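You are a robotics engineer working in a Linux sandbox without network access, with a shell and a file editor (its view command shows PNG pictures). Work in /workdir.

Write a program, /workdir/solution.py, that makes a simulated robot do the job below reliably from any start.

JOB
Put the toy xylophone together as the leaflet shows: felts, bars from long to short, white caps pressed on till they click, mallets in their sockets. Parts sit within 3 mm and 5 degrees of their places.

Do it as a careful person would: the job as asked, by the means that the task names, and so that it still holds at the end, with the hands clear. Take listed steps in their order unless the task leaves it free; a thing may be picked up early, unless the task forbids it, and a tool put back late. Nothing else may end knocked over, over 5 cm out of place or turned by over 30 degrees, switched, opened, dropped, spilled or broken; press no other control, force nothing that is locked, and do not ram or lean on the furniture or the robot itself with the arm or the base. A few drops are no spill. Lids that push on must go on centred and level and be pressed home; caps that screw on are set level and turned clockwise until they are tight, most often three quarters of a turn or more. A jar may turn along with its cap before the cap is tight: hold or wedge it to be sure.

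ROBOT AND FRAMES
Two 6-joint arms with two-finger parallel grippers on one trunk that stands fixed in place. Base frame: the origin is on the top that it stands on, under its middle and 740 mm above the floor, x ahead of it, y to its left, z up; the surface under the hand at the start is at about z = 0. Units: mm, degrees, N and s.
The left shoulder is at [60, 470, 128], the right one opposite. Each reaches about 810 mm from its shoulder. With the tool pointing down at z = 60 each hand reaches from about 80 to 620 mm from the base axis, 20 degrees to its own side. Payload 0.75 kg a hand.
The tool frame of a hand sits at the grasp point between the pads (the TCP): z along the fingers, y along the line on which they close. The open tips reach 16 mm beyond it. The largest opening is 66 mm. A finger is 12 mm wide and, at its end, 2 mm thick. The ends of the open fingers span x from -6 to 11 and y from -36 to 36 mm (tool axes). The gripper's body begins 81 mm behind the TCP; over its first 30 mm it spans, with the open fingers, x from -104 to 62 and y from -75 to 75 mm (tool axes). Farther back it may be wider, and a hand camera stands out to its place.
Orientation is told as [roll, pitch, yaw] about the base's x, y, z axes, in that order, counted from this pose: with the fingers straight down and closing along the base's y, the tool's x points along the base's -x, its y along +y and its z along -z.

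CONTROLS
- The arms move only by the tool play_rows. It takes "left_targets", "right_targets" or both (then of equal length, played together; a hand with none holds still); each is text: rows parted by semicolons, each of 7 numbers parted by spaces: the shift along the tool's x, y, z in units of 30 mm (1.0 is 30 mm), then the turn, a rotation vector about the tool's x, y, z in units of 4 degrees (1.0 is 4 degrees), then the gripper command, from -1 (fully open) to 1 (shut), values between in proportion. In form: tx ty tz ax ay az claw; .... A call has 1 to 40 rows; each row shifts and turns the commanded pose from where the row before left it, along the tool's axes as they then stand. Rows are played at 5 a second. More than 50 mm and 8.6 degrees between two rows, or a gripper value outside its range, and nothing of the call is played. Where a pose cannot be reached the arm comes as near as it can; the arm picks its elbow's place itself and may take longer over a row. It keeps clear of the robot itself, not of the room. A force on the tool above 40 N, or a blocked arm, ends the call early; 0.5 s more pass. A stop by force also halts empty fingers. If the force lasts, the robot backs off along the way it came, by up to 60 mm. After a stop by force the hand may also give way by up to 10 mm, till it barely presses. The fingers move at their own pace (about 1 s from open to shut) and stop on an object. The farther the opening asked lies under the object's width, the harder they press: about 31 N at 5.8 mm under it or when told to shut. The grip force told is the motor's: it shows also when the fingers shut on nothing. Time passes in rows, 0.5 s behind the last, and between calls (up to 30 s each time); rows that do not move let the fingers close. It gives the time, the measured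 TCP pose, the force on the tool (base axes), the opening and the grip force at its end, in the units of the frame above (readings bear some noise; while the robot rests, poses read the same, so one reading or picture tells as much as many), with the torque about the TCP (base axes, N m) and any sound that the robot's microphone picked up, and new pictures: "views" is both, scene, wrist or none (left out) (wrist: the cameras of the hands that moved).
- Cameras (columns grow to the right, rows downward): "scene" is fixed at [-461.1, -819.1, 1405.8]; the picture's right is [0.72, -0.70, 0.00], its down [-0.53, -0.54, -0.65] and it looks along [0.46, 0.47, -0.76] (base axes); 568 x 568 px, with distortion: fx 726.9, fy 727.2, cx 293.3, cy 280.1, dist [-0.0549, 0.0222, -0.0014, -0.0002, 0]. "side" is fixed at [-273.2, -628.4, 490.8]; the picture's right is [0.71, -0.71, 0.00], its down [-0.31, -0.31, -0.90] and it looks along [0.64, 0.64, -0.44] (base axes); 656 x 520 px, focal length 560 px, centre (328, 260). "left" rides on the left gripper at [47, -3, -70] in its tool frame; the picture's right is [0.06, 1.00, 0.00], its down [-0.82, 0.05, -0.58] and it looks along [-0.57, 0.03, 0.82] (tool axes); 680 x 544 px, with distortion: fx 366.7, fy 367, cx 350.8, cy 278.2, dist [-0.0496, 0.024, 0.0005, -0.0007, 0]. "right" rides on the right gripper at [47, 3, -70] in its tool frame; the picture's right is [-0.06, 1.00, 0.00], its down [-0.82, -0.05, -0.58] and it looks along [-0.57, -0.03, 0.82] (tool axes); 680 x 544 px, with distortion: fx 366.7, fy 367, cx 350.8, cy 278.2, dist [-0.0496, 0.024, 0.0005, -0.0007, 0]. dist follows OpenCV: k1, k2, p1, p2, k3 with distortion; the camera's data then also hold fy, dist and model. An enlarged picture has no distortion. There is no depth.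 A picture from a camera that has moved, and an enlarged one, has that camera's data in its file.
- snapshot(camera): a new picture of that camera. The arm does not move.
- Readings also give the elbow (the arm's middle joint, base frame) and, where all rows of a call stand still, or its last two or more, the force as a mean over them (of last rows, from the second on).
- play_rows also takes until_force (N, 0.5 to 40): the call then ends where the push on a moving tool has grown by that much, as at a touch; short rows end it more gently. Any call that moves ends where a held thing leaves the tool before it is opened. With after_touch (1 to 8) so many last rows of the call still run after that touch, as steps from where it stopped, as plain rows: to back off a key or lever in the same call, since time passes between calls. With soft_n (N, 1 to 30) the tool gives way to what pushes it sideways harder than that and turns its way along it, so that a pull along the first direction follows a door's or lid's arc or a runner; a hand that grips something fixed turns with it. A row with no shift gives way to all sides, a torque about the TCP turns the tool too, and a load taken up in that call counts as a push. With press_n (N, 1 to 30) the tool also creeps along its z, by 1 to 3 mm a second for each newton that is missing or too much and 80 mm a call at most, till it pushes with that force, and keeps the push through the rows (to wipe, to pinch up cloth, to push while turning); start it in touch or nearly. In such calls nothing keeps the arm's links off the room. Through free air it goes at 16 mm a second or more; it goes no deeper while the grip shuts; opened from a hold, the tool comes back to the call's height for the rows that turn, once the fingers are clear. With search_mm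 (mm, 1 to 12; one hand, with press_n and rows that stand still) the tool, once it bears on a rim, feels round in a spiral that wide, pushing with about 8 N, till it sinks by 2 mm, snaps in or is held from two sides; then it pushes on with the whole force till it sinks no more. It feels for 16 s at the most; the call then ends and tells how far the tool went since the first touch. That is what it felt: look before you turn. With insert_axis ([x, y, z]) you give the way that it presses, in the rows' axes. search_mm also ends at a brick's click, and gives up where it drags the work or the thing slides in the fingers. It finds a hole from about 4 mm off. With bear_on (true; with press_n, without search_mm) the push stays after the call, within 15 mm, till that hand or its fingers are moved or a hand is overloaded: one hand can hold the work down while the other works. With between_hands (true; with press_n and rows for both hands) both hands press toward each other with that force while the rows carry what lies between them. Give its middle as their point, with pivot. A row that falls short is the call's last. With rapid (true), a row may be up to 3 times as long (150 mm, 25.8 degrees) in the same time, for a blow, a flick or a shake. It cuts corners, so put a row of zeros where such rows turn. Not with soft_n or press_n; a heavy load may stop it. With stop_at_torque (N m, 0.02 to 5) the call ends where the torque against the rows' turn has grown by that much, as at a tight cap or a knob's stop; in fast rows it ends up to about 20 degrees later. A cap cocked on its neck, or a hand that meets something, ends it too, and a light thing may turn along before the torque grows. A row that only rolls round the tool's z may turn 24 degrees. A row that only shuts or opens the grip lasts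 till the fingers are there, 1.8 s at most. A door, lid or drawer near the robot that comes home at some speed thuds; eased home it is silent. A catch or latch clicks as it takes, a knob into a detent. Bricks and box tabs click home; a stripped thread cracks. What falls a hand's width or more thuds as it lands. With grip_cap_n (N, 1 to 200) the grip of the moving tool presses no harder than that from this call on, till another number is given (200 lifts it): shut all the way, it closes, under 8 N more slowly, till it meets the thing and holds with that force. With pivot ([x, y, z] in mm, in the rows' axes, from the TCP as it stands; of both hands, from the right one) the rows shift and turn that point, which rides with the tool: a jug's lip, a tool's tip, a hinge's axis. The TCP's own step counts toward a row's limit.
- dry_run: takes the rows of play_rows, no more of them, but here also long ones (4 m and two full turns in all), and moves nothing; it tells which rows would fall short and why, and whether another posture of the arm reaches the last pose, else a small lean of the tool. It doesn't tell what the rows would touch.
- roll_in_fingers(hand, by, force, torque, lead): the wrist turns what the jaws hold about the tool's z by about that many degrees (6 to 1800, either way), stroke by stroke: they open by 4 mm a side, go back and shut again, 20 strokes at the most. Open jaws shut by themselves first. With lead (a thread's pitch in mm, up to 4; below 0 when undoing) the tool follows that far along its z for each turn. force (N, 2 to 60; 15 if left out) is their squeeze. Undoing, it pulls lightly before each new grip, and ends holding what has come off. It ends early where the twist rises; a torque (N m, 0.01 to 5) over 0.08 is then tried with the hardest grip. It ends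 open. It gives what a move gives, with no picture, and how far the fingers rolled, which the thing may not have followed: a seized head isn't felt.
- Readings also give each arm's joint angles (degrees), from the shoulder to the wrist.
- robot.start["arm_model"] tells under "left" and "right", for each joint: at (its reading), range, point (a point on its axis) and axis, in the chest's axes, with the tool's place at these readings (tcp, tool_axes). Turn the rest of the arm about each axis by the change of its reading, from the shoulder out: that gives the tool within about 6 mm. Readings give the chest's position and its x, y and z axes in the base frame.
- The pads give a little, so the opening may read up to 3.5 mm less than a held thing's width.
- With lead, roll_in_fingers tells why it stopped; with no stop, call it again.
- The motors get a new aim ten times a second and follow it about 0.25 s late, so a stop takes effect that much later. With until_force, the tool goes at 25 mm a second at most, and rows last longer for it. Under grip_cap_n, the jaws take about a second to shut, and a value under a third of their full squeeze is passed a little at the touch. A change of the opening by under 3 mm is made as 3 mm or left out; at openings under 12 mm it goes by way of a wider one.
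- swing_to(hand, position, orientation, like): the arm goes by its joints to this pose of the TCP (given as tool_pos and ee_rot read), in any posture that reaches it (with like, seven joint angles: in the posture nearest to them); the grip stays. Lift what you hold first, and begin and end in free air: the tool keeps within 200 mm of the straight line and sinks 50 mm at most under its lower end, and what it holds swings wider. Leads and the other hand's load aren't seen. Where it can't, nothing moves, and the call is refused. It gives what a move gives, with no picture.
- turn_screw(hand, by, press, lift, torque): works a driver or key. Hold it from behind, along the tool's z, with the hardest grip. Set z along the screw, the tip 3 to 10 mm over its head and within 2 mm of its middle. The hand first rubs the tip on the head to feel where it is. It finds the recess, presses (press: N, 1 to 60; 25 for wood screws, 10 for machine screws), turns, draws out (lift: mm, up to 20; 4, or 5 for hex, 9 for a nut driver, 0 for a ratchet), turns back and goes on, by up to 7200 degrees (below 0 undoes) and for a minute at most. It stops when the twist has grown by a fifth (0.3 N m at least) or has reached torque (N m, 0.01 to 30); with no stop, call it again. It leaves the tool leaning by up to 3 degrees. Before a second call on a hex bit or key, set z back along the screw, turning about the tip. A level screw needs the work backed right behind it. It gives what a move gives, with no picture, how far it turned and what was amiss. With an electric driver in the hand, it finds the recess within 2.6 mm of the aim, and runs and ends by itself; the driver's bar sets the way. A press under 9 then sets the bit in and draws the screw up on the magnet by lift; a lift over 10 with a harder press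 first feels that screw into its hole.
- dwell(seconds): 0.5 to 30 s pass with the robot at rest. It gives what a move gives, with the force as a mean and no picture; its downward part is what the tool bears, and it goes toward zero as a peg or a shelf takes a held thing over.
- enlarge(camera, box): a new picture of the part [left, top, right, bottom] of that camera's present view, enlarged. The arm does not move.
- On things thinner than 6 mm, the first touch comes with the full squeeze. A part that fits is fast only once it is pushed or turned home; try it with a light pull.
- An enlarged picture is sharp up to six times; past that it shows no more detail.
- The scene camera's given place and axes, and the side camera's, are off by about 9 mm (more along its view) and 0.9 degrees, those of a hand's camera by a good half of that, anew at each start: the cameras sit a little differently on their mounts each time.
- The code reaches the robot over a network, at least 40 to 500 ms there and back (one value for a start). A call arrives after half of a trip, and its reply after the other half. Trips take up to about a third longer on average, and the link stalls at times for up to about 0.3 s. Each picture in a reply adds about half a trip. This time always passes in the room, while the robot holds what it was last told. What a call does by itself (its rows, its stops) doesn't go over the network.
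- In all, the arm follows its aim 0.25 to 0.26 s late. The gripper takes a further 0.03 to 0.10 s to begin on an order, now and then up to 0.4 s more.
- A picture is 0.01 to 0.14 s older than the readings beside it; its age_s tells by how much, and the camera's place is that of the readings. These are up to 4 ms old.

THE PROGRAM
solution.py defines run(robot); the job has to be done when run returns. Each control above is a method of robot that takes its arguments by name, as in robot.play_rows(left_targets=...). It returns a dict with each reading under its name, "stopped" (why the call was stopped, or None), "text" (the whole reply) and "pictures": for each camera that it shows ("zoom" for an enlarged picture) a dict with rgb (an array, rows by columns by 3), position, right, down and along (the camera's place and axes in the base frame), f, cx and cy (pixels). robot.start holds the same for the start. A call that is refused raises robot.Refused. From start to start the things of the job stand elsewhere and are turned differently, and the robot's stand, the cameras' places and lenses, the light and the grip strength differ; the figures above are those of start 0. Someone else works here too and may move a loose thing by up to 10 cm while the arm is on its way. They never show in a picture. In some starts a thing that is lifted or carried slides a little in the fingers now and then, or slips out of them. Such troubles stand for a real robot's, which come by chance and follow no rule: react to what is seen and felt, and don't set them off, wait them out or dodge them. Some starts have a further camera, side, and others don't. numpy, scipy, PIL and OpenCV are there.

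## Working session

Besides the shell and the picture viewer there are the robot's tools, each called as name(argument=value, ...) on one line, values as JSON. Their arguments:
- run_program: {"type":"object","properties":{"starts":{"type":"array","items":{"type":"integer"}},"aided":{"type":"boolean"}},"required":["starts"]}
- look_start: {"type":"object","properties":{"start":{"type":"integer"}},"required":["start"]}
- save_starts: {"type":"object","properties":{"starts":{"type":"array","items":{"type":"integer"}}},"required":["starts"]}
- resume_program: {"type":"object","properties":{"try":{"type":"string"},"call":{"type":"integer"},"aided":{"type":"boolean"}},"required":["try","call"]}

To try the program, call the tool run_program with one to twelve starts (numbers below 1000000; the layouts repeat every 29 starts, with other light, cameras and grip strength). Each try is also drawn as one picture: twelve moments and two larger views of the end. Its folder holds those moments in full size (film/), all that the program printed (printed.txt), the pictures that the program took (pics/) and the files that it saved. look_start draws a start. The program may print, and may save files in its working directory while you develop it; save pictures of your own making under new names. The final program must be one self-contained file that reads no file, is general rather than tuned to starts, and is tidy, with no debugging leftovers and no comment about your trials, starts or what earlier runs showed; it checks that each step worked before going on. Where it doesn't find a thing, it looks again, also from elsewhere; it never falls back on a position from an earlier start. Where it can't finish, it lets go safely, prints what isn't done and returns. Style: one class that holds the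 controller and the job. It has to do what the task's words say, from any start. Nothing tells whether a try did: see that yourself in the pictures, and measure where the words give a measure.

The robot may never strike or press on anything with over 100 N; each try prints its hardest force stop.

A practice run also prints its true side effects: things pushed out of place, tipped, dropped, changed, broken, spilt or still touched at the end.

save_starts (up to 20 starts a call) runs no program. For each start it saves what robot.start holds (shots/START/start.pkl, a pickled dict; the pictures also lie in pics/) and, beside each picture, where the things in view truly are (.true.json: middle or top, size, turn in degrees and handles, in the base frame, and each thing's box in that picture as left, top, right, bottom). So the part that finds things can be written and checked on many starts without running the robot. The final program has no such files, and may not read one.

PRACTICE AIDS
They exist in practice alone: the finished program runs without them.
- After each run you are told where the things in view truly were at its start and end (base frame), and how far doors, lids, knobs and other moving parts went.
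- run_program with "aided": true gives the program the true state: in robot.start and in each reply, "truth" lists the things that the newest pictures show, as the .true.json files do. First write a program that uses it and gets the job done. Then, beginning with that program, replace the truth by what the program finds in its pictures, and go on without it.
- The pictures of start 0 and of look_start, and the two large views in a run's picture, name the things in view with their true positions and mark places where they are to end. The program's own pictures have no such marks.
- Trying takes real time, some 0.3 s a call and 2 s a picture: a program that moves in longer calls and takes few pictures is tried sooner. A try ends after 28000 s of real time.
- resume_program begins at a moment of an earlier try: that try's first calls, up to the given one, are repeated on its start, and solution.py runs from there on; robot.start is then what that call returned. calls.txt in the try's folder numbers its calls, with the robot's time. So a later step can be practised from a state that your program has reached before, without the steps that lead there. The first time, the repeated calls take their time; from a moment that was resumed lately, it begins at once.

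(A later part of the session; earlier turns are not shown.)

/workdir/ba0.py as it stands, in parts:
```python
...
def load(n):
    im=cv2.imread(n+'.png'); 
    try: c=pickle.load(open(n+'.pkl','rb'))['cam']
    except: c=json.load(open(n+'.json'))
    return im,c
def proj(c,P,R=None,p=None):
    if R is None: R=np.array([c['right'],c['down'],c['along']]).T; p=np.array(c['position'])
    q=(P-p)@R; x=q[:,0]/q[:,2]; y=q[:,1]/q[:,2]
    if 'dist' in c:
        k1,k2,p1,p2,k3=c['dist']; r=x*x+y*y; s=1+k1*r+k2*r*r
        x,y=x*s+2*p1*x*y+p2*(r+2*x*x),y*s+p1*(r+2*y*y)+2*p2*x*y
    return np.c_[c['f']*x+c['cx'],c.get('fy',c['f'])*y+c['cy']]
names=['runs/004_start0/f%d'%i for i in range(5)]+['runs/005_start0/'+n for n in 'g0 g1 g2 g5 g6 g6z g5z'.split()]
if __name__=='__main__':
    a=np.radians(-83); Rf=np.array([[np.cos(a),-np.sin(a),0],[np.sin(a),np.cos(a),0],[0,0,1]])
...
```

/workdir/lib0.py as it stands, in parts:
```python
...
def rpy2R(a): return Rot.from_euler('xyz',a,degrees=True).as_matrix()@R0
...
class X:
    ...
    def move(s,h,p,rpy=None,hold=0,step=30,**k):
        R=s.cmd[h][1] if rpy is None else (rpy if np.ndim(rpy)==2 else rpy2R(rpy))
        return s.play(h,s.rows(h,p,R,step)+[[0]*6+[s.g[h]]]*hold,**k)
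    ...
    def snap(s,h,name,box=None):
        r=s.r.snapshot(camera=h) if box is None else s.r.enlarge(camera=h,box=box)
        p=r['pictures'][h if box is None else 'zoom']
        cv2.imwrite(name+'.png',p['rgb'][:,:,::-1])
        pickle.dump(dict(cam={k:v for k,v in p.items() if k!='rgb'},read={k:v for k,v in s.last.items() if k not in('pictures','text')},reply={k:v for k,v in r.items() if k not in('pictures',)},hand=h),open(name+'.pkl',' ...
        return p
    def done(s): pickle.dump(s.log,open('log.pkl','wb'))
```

View /workdir/v/m.png

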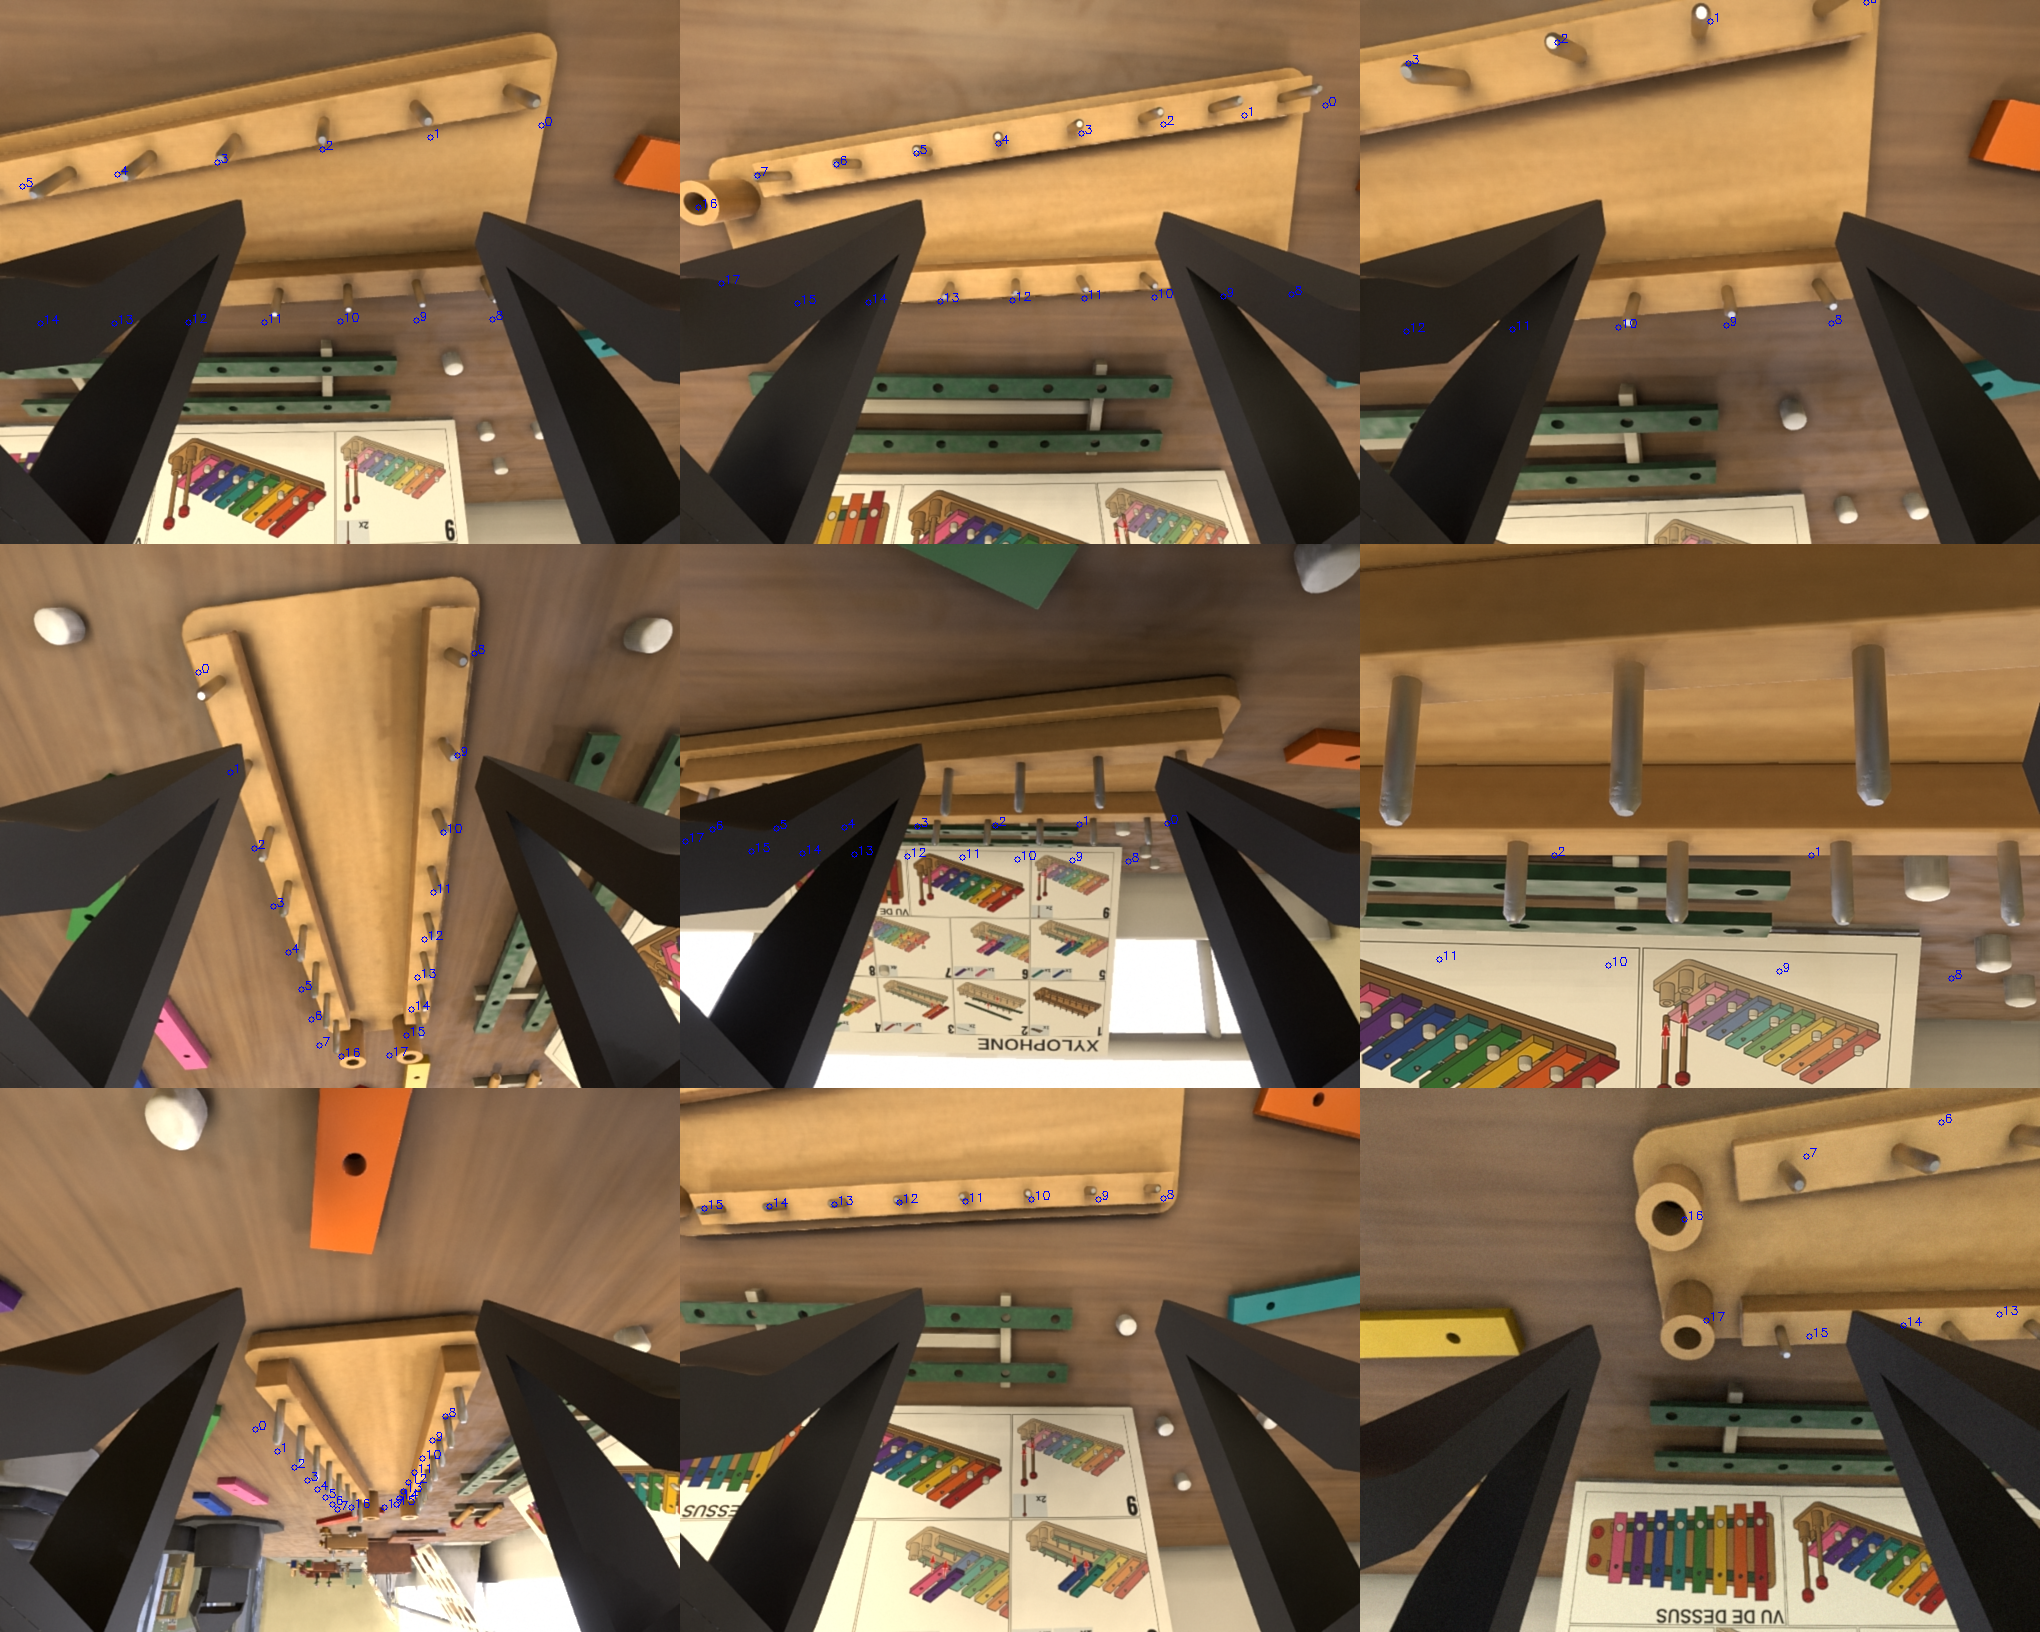

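```bash
cd /workdir; python3 -c "
import cv2,numpy as np
ims=[]
for s in range(29):
    im=cv2.imread(f'shots/{s}/pics/000_{\"left\" if s%2 else \"right\"}.png'); im=cv2.resize(im,(340,272),interpolation=cv2.INTER_AREA); cv2.putText(im,str(s),(5,265),0,.7,(0,0,255),2); ims.append(im)
ims.append(ims[0]*0)
cv2.imwrite('v/m.png',np.vstack([np.hstack(ims[i:i+6]) for i in range(0,30,6)]))
"; python3 -c "
import json
for s in range(0,29,4):
    c=json.load(open(f'/workdir/shots/{s}/pics/000_left.json')); print({k:c[k] for k in ('f','fy','cx','cy','dist')})
"
```

```text
{'f': 366.7, 'fy': 367.0, 'cx': 350.8, 'cy': 278.2, 'dist': [-0.0496, 0.024, 0.0005, -0.0007, 0]}
{'f': 366.7, 'fy': 367.0, 'cx': 350.8, 'cy': 278.2, 'dist': [-0.0496, 0.024, 0.0005, -0.0007, 0]}
{'f': 366.7, 'fy': 367.0, 'cx': 350.8, 'cy': 278.2, 'dist': [-0.0496, 0.024, 0.0005, -0.0007, 0]}
{'f': 366.7, 'fy': 367.0, 'cx': 350.8, 'cy': 278.2, 'dist': [-0.0496, 0.024, 0.0005, -0.0007, 0]}
{'f': 366.7, 'fy': 367.0, 'cx': 350.8, 'cy': 278.2, 'dist': [-0.0496, 0.024, 0.0005, -0.0007, 0]}
{'f': 366.7, 'fy': 367.0, 'cx': 350.8, 'cy': 278.2, 'dist': [-0.0496, 0.024, 0.0005, -0.0007, 0]}
{'f': 366.7, 'fy': 367.0, 'cx': 350.8, 'cy': 278.2, 'dist': [-0.0496, 0.024, 0.0005, -0.0007, 0]}
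{'f': 366.7, 'fy': 367.0, 'cx': 350.8, 'cy': 278.2, 'dist': [-0.0496, 0.024, 0.0005, -0.0007, 0]}
```

View /workdir/v/m.png

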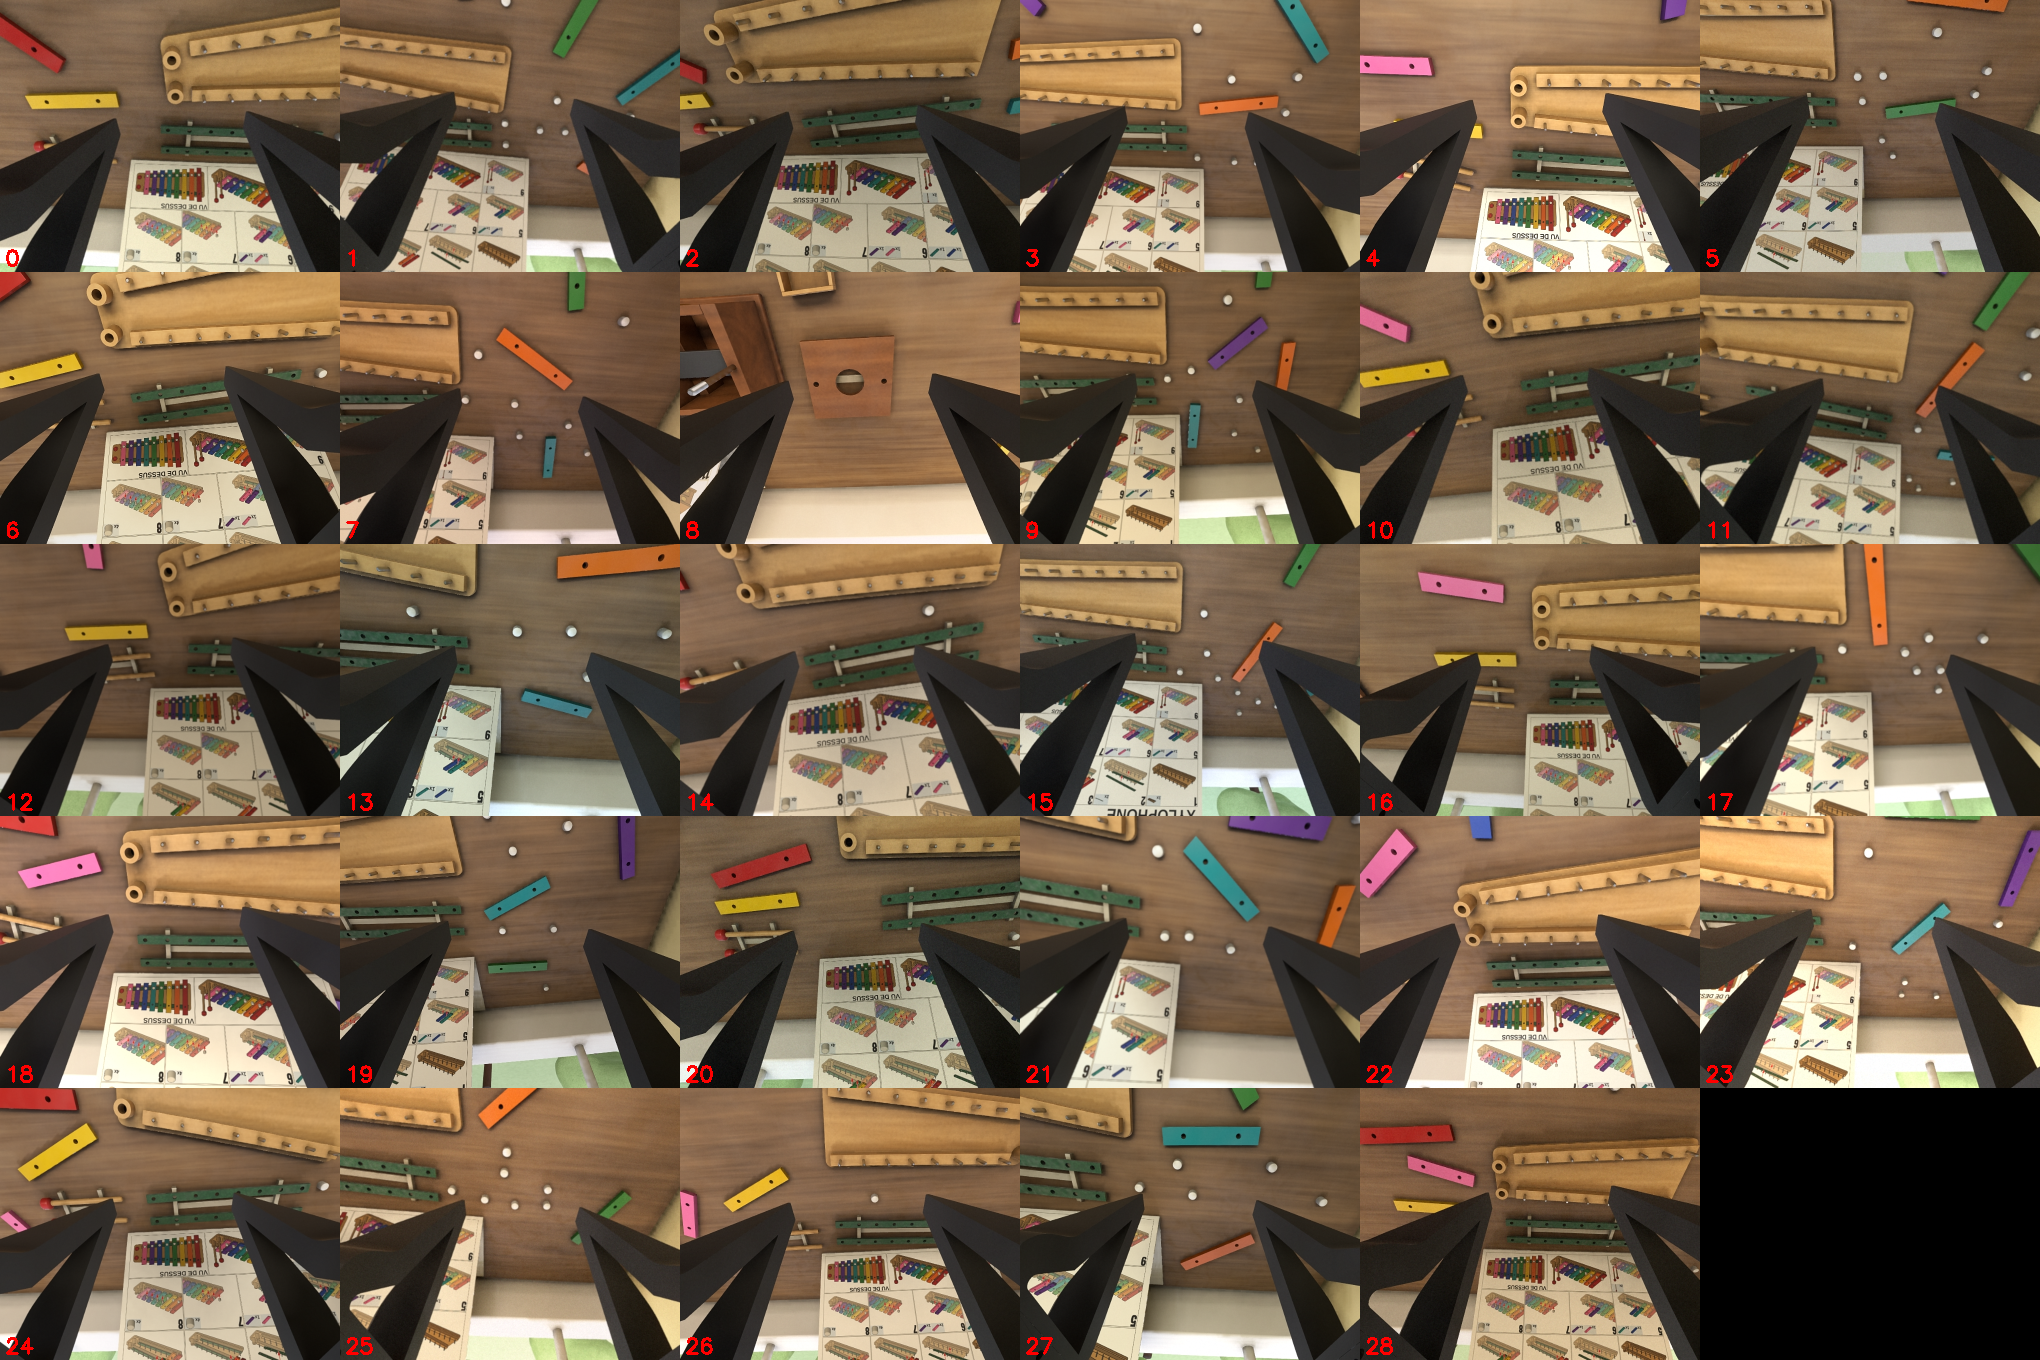

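```bash
cd /workdir; cat > ba1.py <<'EOF'
from ba0 import *
from scipy.optimize import least_squares
from scipy.spatial.transform import Rotation as Rot
obs={'runs/004_start0/f0':{0:(535,101),1:(428,120),2:(322,139),3:(222,158),4:(126,176),5:(33,193),9:(422,305),10:(348,309),11:(274,314)},
'runs/004_start0/f1':{0:(638,90),1:(559,102),2:(480,113),3:(399,125),4:(318,137),5:(237,150),6:(155,163),7:(74,177),16:(15,203),10:(474,285),11:(405,290),12:(336,293),13:(267,297)},
'runs/004_start0/f2':{1:(342,13),2:(192,42),3:(47,71),8:(473,304),9:(371,314),10:(268,323)},
'runs/004_start0/f3':{0:(201,151),8:(463,117),9:(453,212),10:(443,288),2:(263,314),3:(285,369),16:(352,517),17:(410,513)},
'runs/005_start0/g0':{1:(515,258),2:(266,268),3:(35,278),8:(654,379),9:(484,378),10:(317,377),11:(155,376)},
'runs/005_start0/g5':{7:(439,97),6:(574,77),16:(308,129),17:(327,249),15:(426,266)},
'runs/005_start0/g1':{0:(278,354),8:(464,334),1:(301,377),9:(448,360)},
}
a=np.radians(-83); Rf=np.array([[np.cos(a),-np.sin(a),0],[np.sin(a),np.cos(a),0],[0,0,1]])
cams={n:load(n)[1] for n in obs}
def pts(g):
    i=np.arange(8); u=-150+38*i; v=g[0]-g[1]*i
    return np.r_[np.c_[u,-v,u*0+55],np.c_[u,v,u*0+g[2]],[[g[3],-g[4],g[5]],[g[3],g[4],g[5]]]]
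def res(x):
    P=pts(x[:6]); r=[]
    for k,(n,o) in enumerate(obs.items()):
        c=cams[n]; d=x[6+6*k:12+6*k]
        R=Rf.T@Rot.from_rotvec(d[:3]).as_matrix()@np.array([c['right'],c['down'],c['along']]).T; p=Rf.T@(np.array(c['position'])+d[3:]-[334,22,0])
        r+=[(proj(c,P[list(o)],R,p)-np.array(list(o.values()))).ravel(),d[:3]/.2,d[3:]/30]
    return np.concatenate(r)
s=least_squares(res,np.r_[47,2,49,156,20,46,np.zeros(6*len(obs))],loss='soft_l1')
print(s.x[:6].round(2),np.sqrt(np.mean(s.fun**2)))
out={}
for k,n in enumerate(obs):
    d=s.x[6+6*k:12+6*k]; print(n,np.degrees(d[:3]).round(1),d[3:].round(1)); c=cams[n]
    out[n]=(Rf.T@Rot.from_rotvec(d[:3]).as_matrix()@np.array([c['right'],c['down'],c['along']]).T,Rf.T@(np.array(c['position'])+d[3:]-[334,22,0]))
pickle.dump(out,open('ba1.pkl','wb'))
# back-project some points
def ray(c,uv,R):
    K=np.array([[c['f'],0,c['cx']],[0,c.get('fy',c['f']),c['cy']],[0,0,1]])
    q=cv2.undistortPoints(np.array([[uv]],float),K,np.array(c.get('dist',[0]*5),float))[0,0]
    return R@np.r_[q,1]
def tri(l):
    A=np.zeros((3,3));b=np.zeros(3)
    for n,uv in l:
        n=[m for m in obs if m.endswith(n)][0]; R,p=out[n]; d=ray(cams[n],uv,R); d/=np.linalg.norm(d); M=np.eye(3)-np.outer(d,d); A+=M;b+=M@p
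    return np.linalg.solve(A,b).round(1)
print('pin1 base',tri([('g0',(509,108)),('f0',(418,107)),('f2',(340,33))]))
def onz(n,uv,z):
    n=[m for m in obs if m.endswith(n)][0]; R,p=out[n]; d=ray(cams[n],uv,R); return (p+d*(z-p[2])/d[2]).round(1)
for z in (26,28,30):
  print(z,[onz('g5',uv,z) for uv in[(373,59),(379,114),(383,224),(385,259)]],[onz('f3',uv,z) for uv in[(187,97),(233,89),(429,64),(475,64)]])
for z in (10,12,14):
  print(z,[onz('f3',uv,z) for uv in[(250,53),(400,37),(189,120),(477,110)]],[onz('g5',uv,z) for uv in[(274,75),(287,160),(400,24)]])
EOF
python3 ba1.py
```

```text
[ 47.96   2.13  48.42 156.12  24.16  43.8 ] 0.5369379453323122
runs/004_start0/f0 [ 1.9 -0.9 -2.7] [-0.2 -2.6  5.1]
runs/004_start0/f1 [ 2.1 -2.  -1.7] [-3.6 -6.5  1.8]
runs/004_start0/f2 [ 2.7 -0.2 -3.1] [ 1.2 -4.   4.2]
runs/004_start0/f3 [ 1.9 -1.5 -3. ] [-0.5  1.8  7.5]
runs/005_start0/g0 [ 1.  -1.7 -3.3] [-6.3 -2.2  4.5]
runs/005_start0/g5 [ 0.2 -3.5  5.3] [-11.    0.8  -8.3]
runs/005_start0/g1 [ 3.3 -1.2 -1.6] [-7.6  7.1  8.8]
pin1 base [-112.7  -45.5   29.8]
26 [array([132.8, -40.1,  26. ]), array([131.5, -22. ,  26. ]), array([131.7,  25.1,  26. ]), array([131.3,  44.5,  26. ])] [array([-166.1,  -58.9,   26. ]), array([-166.8,  -39.4,   26. ]), array([-167.2,   40.1,   26. ]), array([-165.4,   58.5,   26. ])]
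28 [array([132.9, -40.4,  28. ]), array([131.6, -22.5,  28. ]), array([131.8,  23.9,  28. ]), array([131.5,  43.1,  28. ])] [array([-166.2,  -58.1,   28. ]), array([-166.9,  -38.8,   28. ]), array([-167.3,   39.7,   28. ]), array([-165.5,   57.9,   28. ])]
30 [array([133. , -40.6,  30. ]), array([131.8, -23. ,  30. ]), array([131.9,  22.7,  30. ]), array([131.6,  41.6,  30. ])] [array([-166.4,  -57.4,   30. ]), array([-167. ,  -38.3,   30. ]), array([-167.4,   39.3,   30. ]), array([-165.7,   57.3,   30. ])]
10 [array([-178.6,  -32.9,   10. ]), array([-177.6,   31.1,   10. ]), array([-155.6,  -67.5,   10. ]), array([-145.3,   65.7,   10. ])] [array([170.3, -35.8,  10. ]), array([171.8,  -2. ,  10. ]), array([121.6, -48.1,  10. ])]
12 [array([-178.6,  -32.5,   12. ]), array([-177.6,   30.9,   12. ]), array([-155.8,  -66.7,   12. ]), array([-145.6,   65.1,   12. ])] [array([169.9, -36.1,  12. ]), array([171.4,  -2.7,  12. ]), array([121.8, -48.2,  12. ])]
14 [array([-178.6,  -32. ,   14. ]), array([-177.6,   30.6,   14. ]), array([-156. ,  -65.9,   14. ]), array([-146. ,   64.4,   14. ])] [array([169.5, -36.4,  14. ]), array([171. ,  -3.4,  14. ]), array([122.1, -48.4,  14. ])]
```

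```bash
cd /workdir; cat > geo.py <<'EOF'
import numpy as np, cv2
from scipy.spatial.transform import Rotation as Rot
from types import SimpleNamespace as Item

def rot(v): return cv2.Rodrigues(np.asarray(v,float))[0]
def pose(R=np.eye(3),p=(0,0,0)):
    T=np.eye(4); T[:3,:3]=R; T[:3,3]=p; return T
def inv(T): return pose(T[:3,:3].T,-T[:3,:3].T@T[:3,3])
def put(T,P): return P@T[:3,:3].T+T[:3,3]
def twist(d): return pose(rot(d[:3]),d[3:])
def untwist(T): return np.r_[Rot.from_matrix(T[:3,:3]).as_rotvec(),T[:3,3]]
def flat(x,y,yaw,z=0): return pose(rot([0,0,yaw]),(x,y,z))
def unit(v): return v/np.maximum(np.linalg.norm(v,axis=-1,keepdims=True),1e-12)

def project(cam,Q):
    z=np.maximum(Q[:,2],1e-3); x=Q[:,0]/z; y=Q[:,1]/z
    if 'dist' in cam:
        k1,k2,p1,p2,_=cam['dist']; r=np.minimum(x*x+y*y,3); s=1+k1*r+k2*r*r
        x,y=x*s+2*p1*x*y+p2*(r+2*x*x),y*s+p1*(r+2*y*y)+2*p2*x*y
    return np.c_[cam['f']*x+cam['cx']-.5,cam.get('fy',cam['f'])*y+cam['cy']-.5]
def rays(cam,uv):
    K=np.array([[cam['f'],0,cam['cx']-.5],[0,cam.get('fy',cam['f']),cam['cy']-.5],[0,0,1]])
    q=cv2.undistortPoints(np.asarray(uv,float).reshape(-1,1,2),K,np.array(cam.get('dist',[0]*5),float))[:,0]
    return np.c_[q,np.ones(len(q))]
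def cam_pose(c): 
    R=np.array([c['right'],c['down'],c['along']]).T; U,_,V=np.linalg.svd(R); return pose(U@V,c['position'])

def ring(c,r,z,n=16):
    a=(np.arange(n)+.5)*2*np.pi/n
    return np.c_[c[0]+r*np.cos(a),c[1]+r*np.sin(a),np.full(n,z)],np.c_[-np.sin(a),np.cos(a),np.zeros(n)]
def line(a,b,n):
    t=((np.arange(n)+.5)/n)[:,None]; a=np.array(a,float); b=np.array(b,float)
    return a+(b-a)*t,np.tile(unit(b-a),(n,1))
def planes(poly,z0,z1):
    e=np.roll(poly,-1,0)-poly; n=unit(np.c_[e[:,1],-e[:,0]])
    return np.r_[np.c_[n,np.zeros(len(n)),(n*poly).sum(1)],[[0,0,1,z1],[0,0,-1,-z0]]]
def hidden(eye,P,solids,grow=-.15):
    out=np.zeros(len(P),bool); D=P-eye
    for S in solids:
        den=D@S[:,:3].T; t=(S[:,3]+grow-S[:,:3]@eye)/np.where(np.abs(den)<1e-9,1e-9,den)
        lo=np.where(den<0,t,0).max(1); hi=np.where(den>=0,t,1).min(1)
        out|=np.maximum(lo,0)<np.minimum(hi,1)
    return out
EOF
cat > fm.py <<'EOF'
from geo import *
G0=dict(v0=48,dv=2.13,zA=55,zB=48.5,su=160,sv=24,sz=44,sR=11,sr=5.7,u0=-174,u1=174,w0=68.5,w1=45,pz=12,rz=29,rw=9,re0=16.5,re1=16,pr=2.5,tr=1.25,th=3,pu=-146,pitch=38,rwi=9)
def frame_edges(g,eye):
    E=[];S=[]
    def add(k,pt): E.append((pt[0],pt[1],np.full(len(pt[0]),k)))
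    def sil(c,r0,z0,r1,z1,n,k):
        d=eye[:2]-c; L=np.linalg.norm(d); a=np.arctan2(d[1],d[0]); sl=(r1-r0)/(z1-z0)
        b=np.arccos(np.clip((r0+sl*(eye[2]-z0))/L,-1,1))
        for s in(-1,1):
            e=np.array([np.cos(a+s*b),np.sin(a+s*b)]); add(k,line(np.r_[c+r0*e,z0],np.r_[c+r1*e,z1],n))
    P=np.array([[g['u0'],-g['w0']],[g['u1'],-g['w1']],[g['u1'],g['w1']],[g['u0'],g['w0']]])
    S.append(planes(P,0,g['pz']))
    for i in range(4):
        a,b=P[i],P[(i+1)%4]; e=unit(b-a)*15; n=80 if i%2==0 else 22
        add(0,line(np.r_[a+e,g['pz']],np.r_[b-e,g['pz']],n)); add(1,line(np.r_[a+e,0],np.r_[b-e,0],n))
    for s in(-1,1):
        pins=np.c_[g['pu']+g['pitch']*np.arange(8),s*(g['v0']-g['dv']*np.arange(8))]
        e=unit(pins[-1]-pins[0]); n=np.array([-e[1],e[0]]); a=pins[0]-e*g['re0']; b=pins[-1]+e*g['re1']
        w1,w2=(g['rw'],g['rwi']) if s<0 else (g['rwi'],g['rw'])
        P=np.array([a-n*w1,b-n*w1,b+n*w2,a+n*w2]); S.append(planes(P,g['pz'],g['rz']))
        for i in range(4):
            a,b=P[i],P[(i+1)%4]; m=80 if i%2==0 else 6
            add(2,line(np.r_[a,g['rz']],np.r_[b,g['rz']],m)); add(3,line(np.r_[a,g['pz']],np.r_[b,g['pz']],m))
        zt=g['zA'] if s<0 else g['zB']
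        for c in pins:
            add(4,ring(c,g['tr'],zt,10)); sil(c,g['pr'],zt-15,g['pr'],zt-g['th'],5,5)
            S.append(planes(ring(c,g['pr'],0,8)[0][:,:2],g['rz'],zt-g['th']))
        c=np.array([g['su'],s*g['sv']]); add(6,ring(c,g['sR'],g['sz'],24)); add(7,ring(c,g['sr'],g['sz'],20)); sil(c,g['sR'],g['pz']+4,g['sR'],g['sz'],8,8)
        S.append(planes(ring(c,g['sR'],0,16)[0][:,:2],g['pz'],g['sz']))
    return [np.concatenate(x) for x in zip(*E)],S
def prep(rgb):
    return cv2.GaussianBlur(cv2.cvtColor(rgb.astype(np.float32)/255,cv2.COLOR_RGB2Lab),(0,0),.7)
def finger_mask(rgb):
    m=((cv2.GaussianBlur(rgb,(0,0),1.5).max(2)<80)).astype(np.uint8)
    m=cv2.morphologyEx(m,cv2.MORPH_OPEN,np.ones((9,9)))
    n,l,st,_=cv2.connectedComponentsWithStats(m)
    return cv2.dilate(np.isin(l,[i for i in range(1,n) if st[i,4]>8000]).astype(np.uint8),np.ones((11,11)))>0
def candidates(lab,uv,n,R,k=3):
    s=np.arange(-R-1,R+1.01,.5); t=np.c_[-n[:,1],n[:,0]]
    def prof(o):
        xy=(uv[:,None]+o*t[:,None]+s[None,:,None]*n[:,None]).astype(np.float32)
        return cv2.remap(lab,xy[...,0],xy[...,1],cv2.INTER_LINEAR,borderMode=cv2.BORDER_REPLICATE)
    a,b,c=prof(-1),prof(0),prof(1); m=(a+b+c)/3
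    g=np.linalg.norm(m[:,2:]-m[:,:-2],axis=2); gt=np.linalg.norm(a-c,axis=2)[:,1:-1]/2
    pk=(g[:,1:-1]>=g[:,:-2])&(g[:,1:-1]>g[:,2:])&(g[:,1:-1]>1.5*gt[:,1:-1])
    off=.25*(g[:,:-2]-g[:,2:])/np.minimum(g[:,:-2]-2*g[:,1:-1]+g[:,2:],-1e-6)
    st=np.where(pk,g[:,1:-1],0); idx=np.argsort(-st,1)[:,:k]
    st=np.take_along_axis(st,idx,1); pos=s[2:-2][idx]+np.take_along_axis(np.clip(off,-.5,.5),idx,1)
    return pos,st**2/(st**2+3**2)*(st>.8)
def sample(cam,lab,mask,T,g,R):
    eye=inv(T)[:3,3]; (P,D,K),S=frame_edges(g,eye)
    Q=put(T,P); uv=project(cam,Q); H,W=lab.shape[:2]
    ok=(Q[:,2]>20)&(uv[:,0]>3)&(uv[:,0]<W-4)&(uv[:,1]>3)&(uv[:,1]<H-4)
    i=np.flatnonzero(ok); i=i[~mask[uv[i,1].astype(int),uv[i,0].astype(int)]]; i=i[~hidden(eye,P[i],S)]
    t=unit(project(cam,put(T,P[i]+.1*D[i]))-uv[i]); n=np.c_[-t[:,1],t[:,0]]
    pos,w=candidates(lab,uv[i],n,R,3 if R<10 else 5)
    return Item(i=i,P=P[i],K=K[i],uv=uv[i],n=n,pos=pos,w=w)
def jac(cam,Q,n):
    a=cam['f']/Q[:,2:]*np.c_[n,-(n*Q[:,:2]).sum(1)/Q[:,2]]
    return np.c_[np.cross(Q,a),a]
KW=np.array([1,.5,.7,.3,1,1,1,1,1])
def track(cam,lab,mask,T0,g,sched,prior=(.06,8)):
    T=T0.copy(); L=np.diag([prior[0]**-2]*3+[prior[1]**-2]*3)
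    for R,sigs in sched:
        s=sample(cam,lab,mask,T,g,R)
        if len(s.i)<20: return T,s,0,None
        for sg in sigs:
          for it in range(2):
            Q=put(T,s.P); r=s.pos-((project(cam,Q)-s.uv)*s.n).sum(1)[:,None]
            w=s.w*np.exp(-.5*(r/sg)**2); w=w/(w.sum(1,keepdims=True)+.15)*KW[s.K][:,None]
            W=w.sum(1); J=jac(cam,Q,s.n); H=J.T@(J*W[:,None])/sg**2/8
            T=twist(np.linalg.solve(H+L,J.T@(w*r).sum(1)/sg**2/8-L@untwist(T@inv(T0))))@T
    s.r=(w*r).sum(1)/np.maximum(W,1e-9); s.W=W
    return T,s,W.sum()/KW[s.K].sum(),H
def draw(rgb,cam,T,s,sc=1):
    im=cv2.resize(rgb[:,:,::-1],None,fx=sc,fy=sc,interpolation=cv2.INTER_CUBIC)
    for (x,y),w in zip((project(cam,put(T,s.P))+.5)*sc-.5,s.W/KW[s.K]): cv2.circle(im,(int(round(x)),int(round(y))),1,(255,0,0) if w>.4 else (0,0,255),-1)
    return im
EOF
cat > ba2.py <<'EOF'
from fm import *
from ba0 import load
import pickle
o=pickle.load(open('ba1.pkl','rb')); V=[]
o['runs/005_start0/g5z']=o['runs/005_start0/g5']; o['runs/005_start0/g1z']=o['runs/005_start0/g1']; o['runs/004_start0/f4']=o['runs/005_start0/g0']
for n,(R,p) in o.items():
    im,c=load(n); rgb=im[:,:,::-1].copy(); V.append(Item(n=n,rgb=rgb,cam=c,lab=prep(rgb),mask=finger_mask(rgb),T=inv(pose(R,p+[4,0,0]))))
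def refine(V,g,free,sched):
    N=len(free); A=np.zeros((N,N)); b=np.zeros(N)
    for v in V:
        v.T,s,v.q,H=track(v.cam,v.lab,v.mask,v.T,g,sched); v.s=s
        J=jac(v.cam,put(v.T,s.P),s.n); eye=inv(v.T)[:3,3]; uv=project(v.cam,put(v.T,s.P)); Jg=[]
        for k in free:
            P=frame_edges({**g,k:g[k]+.01},eye)[0][0][s.i]; Jg.append(((project(v.cam,put(v.T,P))-uv)*s.n).sum(1)/.01)
        Jg=np.array(Jg).T; W=s.W[:,None]*(366/v.cam['f'])
        Jg=Jg-J@np.linalg.solve(J.T@(J*W)+1e-6*np.eye(6),J.T@(Jg*W)); A+=Jg.T@(Jg*W); b+=(Jg*W).T@s.r
    d=np.linalg.solve(A+np.eye(N)*.5,b)
    return {**g,**{k:g[k]+x for k,x in zip(free,d)}}
if __name__=='__main__':
    g=dict(G0); free=[k for k in g if k not in('zA','pitch','pu','th')]
    for it in range(14):
        g=refine(V,g,free,[(9,[3,2] if it<5 else [2,1.2] if it<10 else [1.2,.8])])
    print({k:round(float(x),2) for k,x in g.items()}); print([round(v.q,2) for v in V])
    pickle.dump(g,open('g.pkl','wb'))
    ims=[draw(v.rgb,v.cam,v.T,v.s)[:544] for v in V]
    cv2.imwrite('v/m.png',np.vstack([np.hstack([ims[j] for j in i]) for i in ((0,3,4),(5,7,8))]))
EOF
time python3 ba2.py
```

```text
{'v0': 48.01, 'dv': 2.15, 'zA': 55.0, 'zB': 49.11, 'su': 159.97, 'sv': 23.98, 'sz': 44.7, 'sR': 10.97, 'sr': 5.61, 'u0': -172.93, 'u1': 174.85, 'w0': 65.81, 'w1': 45.85, 'pz': 12.37, 'rz': 29.32, 'rw': 8.93, 're0': 16.53, 're1': 16.56, 'pr': 2.47, 'tr': 1.31, 'th': 3.0, 'pu': -146.0, 'pitch': 38.0, 'rwi': 8.87}
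[np.float64(0.76), np.float64(0.82), np.float64(0.81), np.float64(0.73), np.float64(0.67), np.float64(0.79), np.float64(0.68), np.float64(0.8), np.float64(0.74), np.float64(0.35)]
real	0m15.489s
user	0m15.160s
sys	0m0.280s
```

View /workdir/v/m.png

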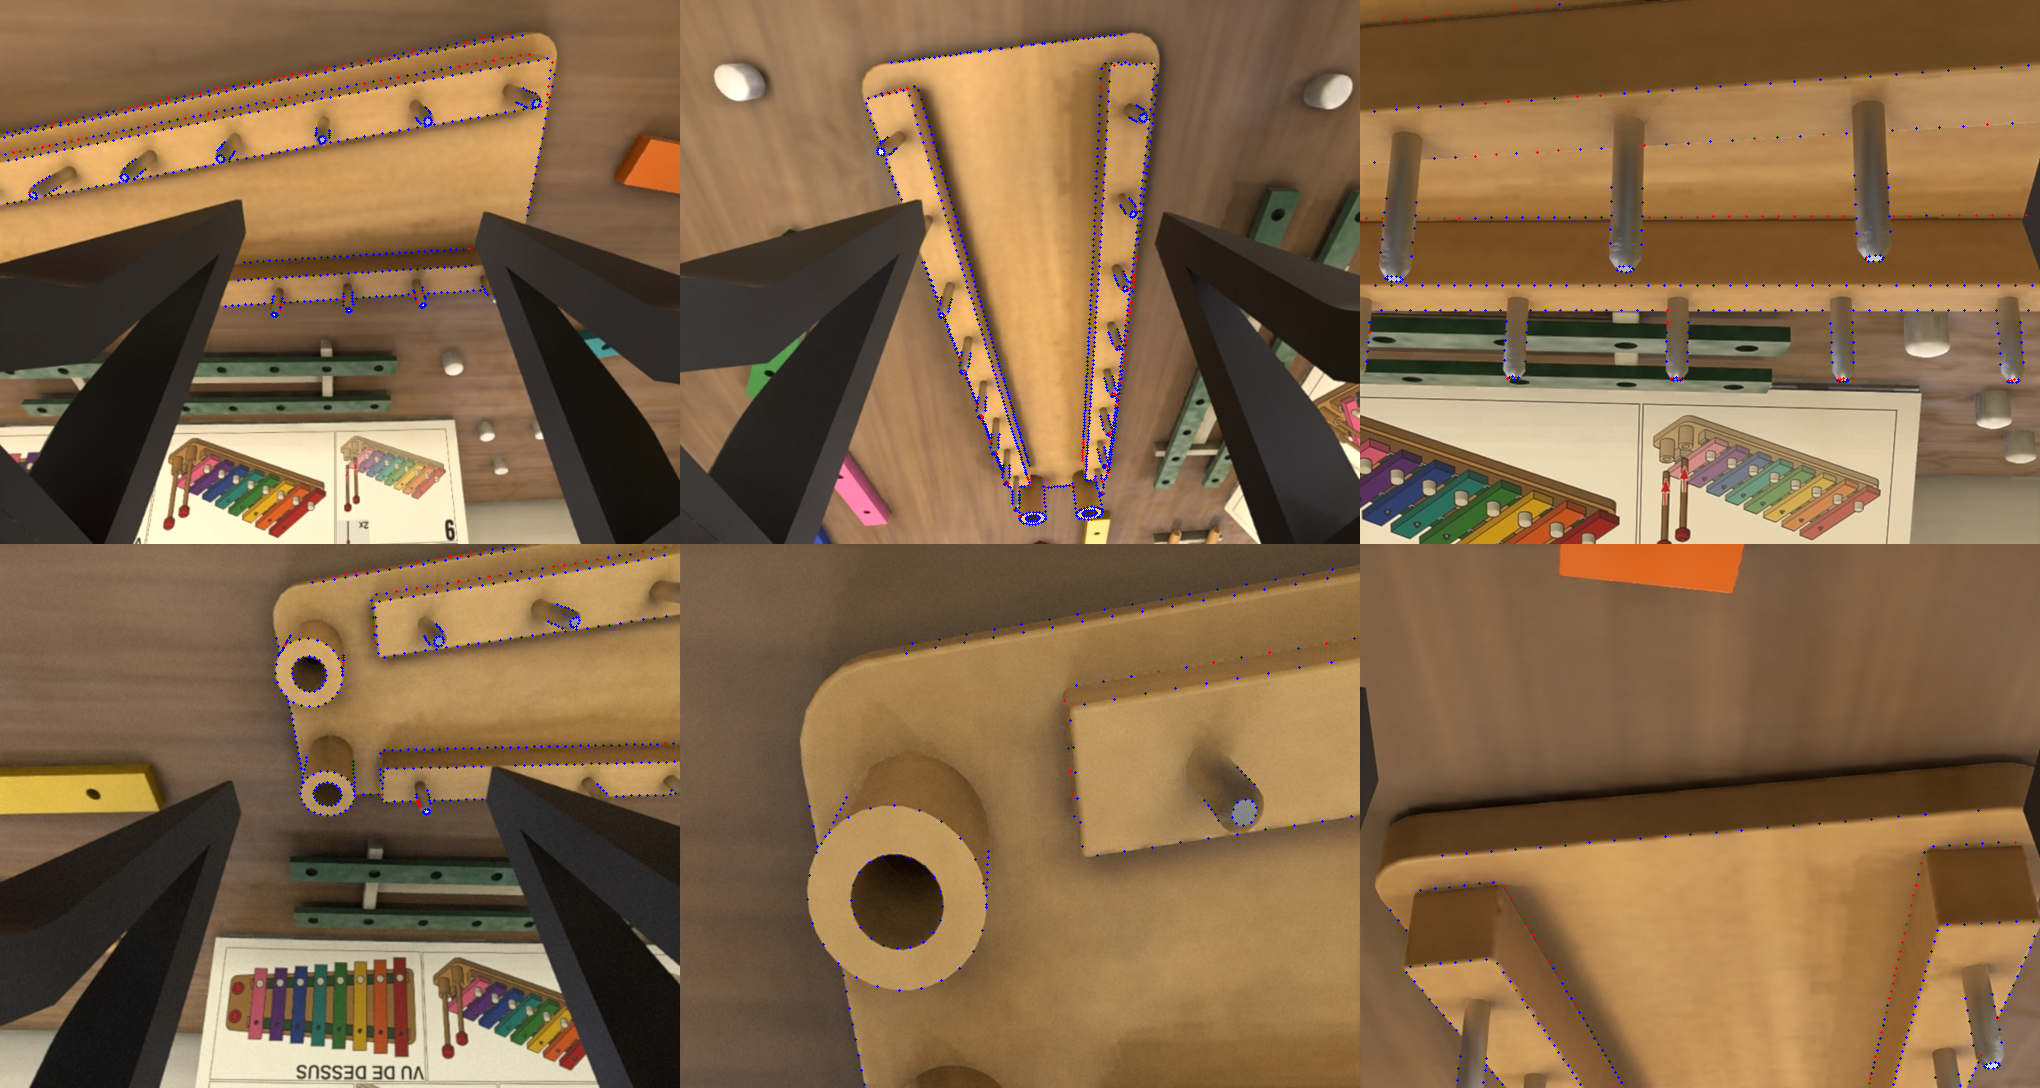

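```bash
cd /workdir; cat > e3.py <<'EOF'
def run(robot):
    x=X(robot)
    fr=[t for t in robot.start['truth'] if 'frame' in t['name']][0]
    pickle.dump(dict(fr=fr,arm=robot.start['arm_model']),open('meta.pkl','wb'))
    rng=np.random.default_rng(int(fr['centre'][0]))
    c=np.array(fr['centre'])
    x.move('right',[250,-400,250],[0,0,0])
    for h,sg in(('left',1),('right',-1)):
        x.move(h,[280,sg*200,250],[0,0,0])
        k=0
        while k<36:
            rpy=[rng.uniform(-35,35),rng.uniform(-35,25),rng.uniform(-110,110)]
            R=rpy2R(rpy)
            if R[2,2]>-.75: continue
            tgt=c+[rng.uniform(-30,30),rng.uniform(-100,100)+sg*30,0]
            d=R@np.array([-.32,0,.95]); p=tgt-d*rng.uniform(170,400)-R@[47,0,-70]
            w=p-200*R[:,2]
            if np.linalg.norm(w-[60,sg*470,128])>590 or p[2]<100 or p[2]>330 or p[0]>400 or p[0]<130 or (p+R@[-104,0,-81])[0]>500 or (p+R@[-104,0,-81])[2]<100 or w[0]<100: continue
            x.move(h,p,R,hold=1,step=40); x.snap(h,f'{h}{k:02d}'); k+=1
            if k%6==0:
                x.move(h,p+rng.normal(size=3)*8+[0,0,10],R,hold=1); x.snap(h,f'{h}{k-1:02d}b')
        x.move(h,[250,sg*400,250],[0,0,0])
    x.done()
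EOF
cat lib0.py e3.py > solution.py
```

```text
(no output)
```

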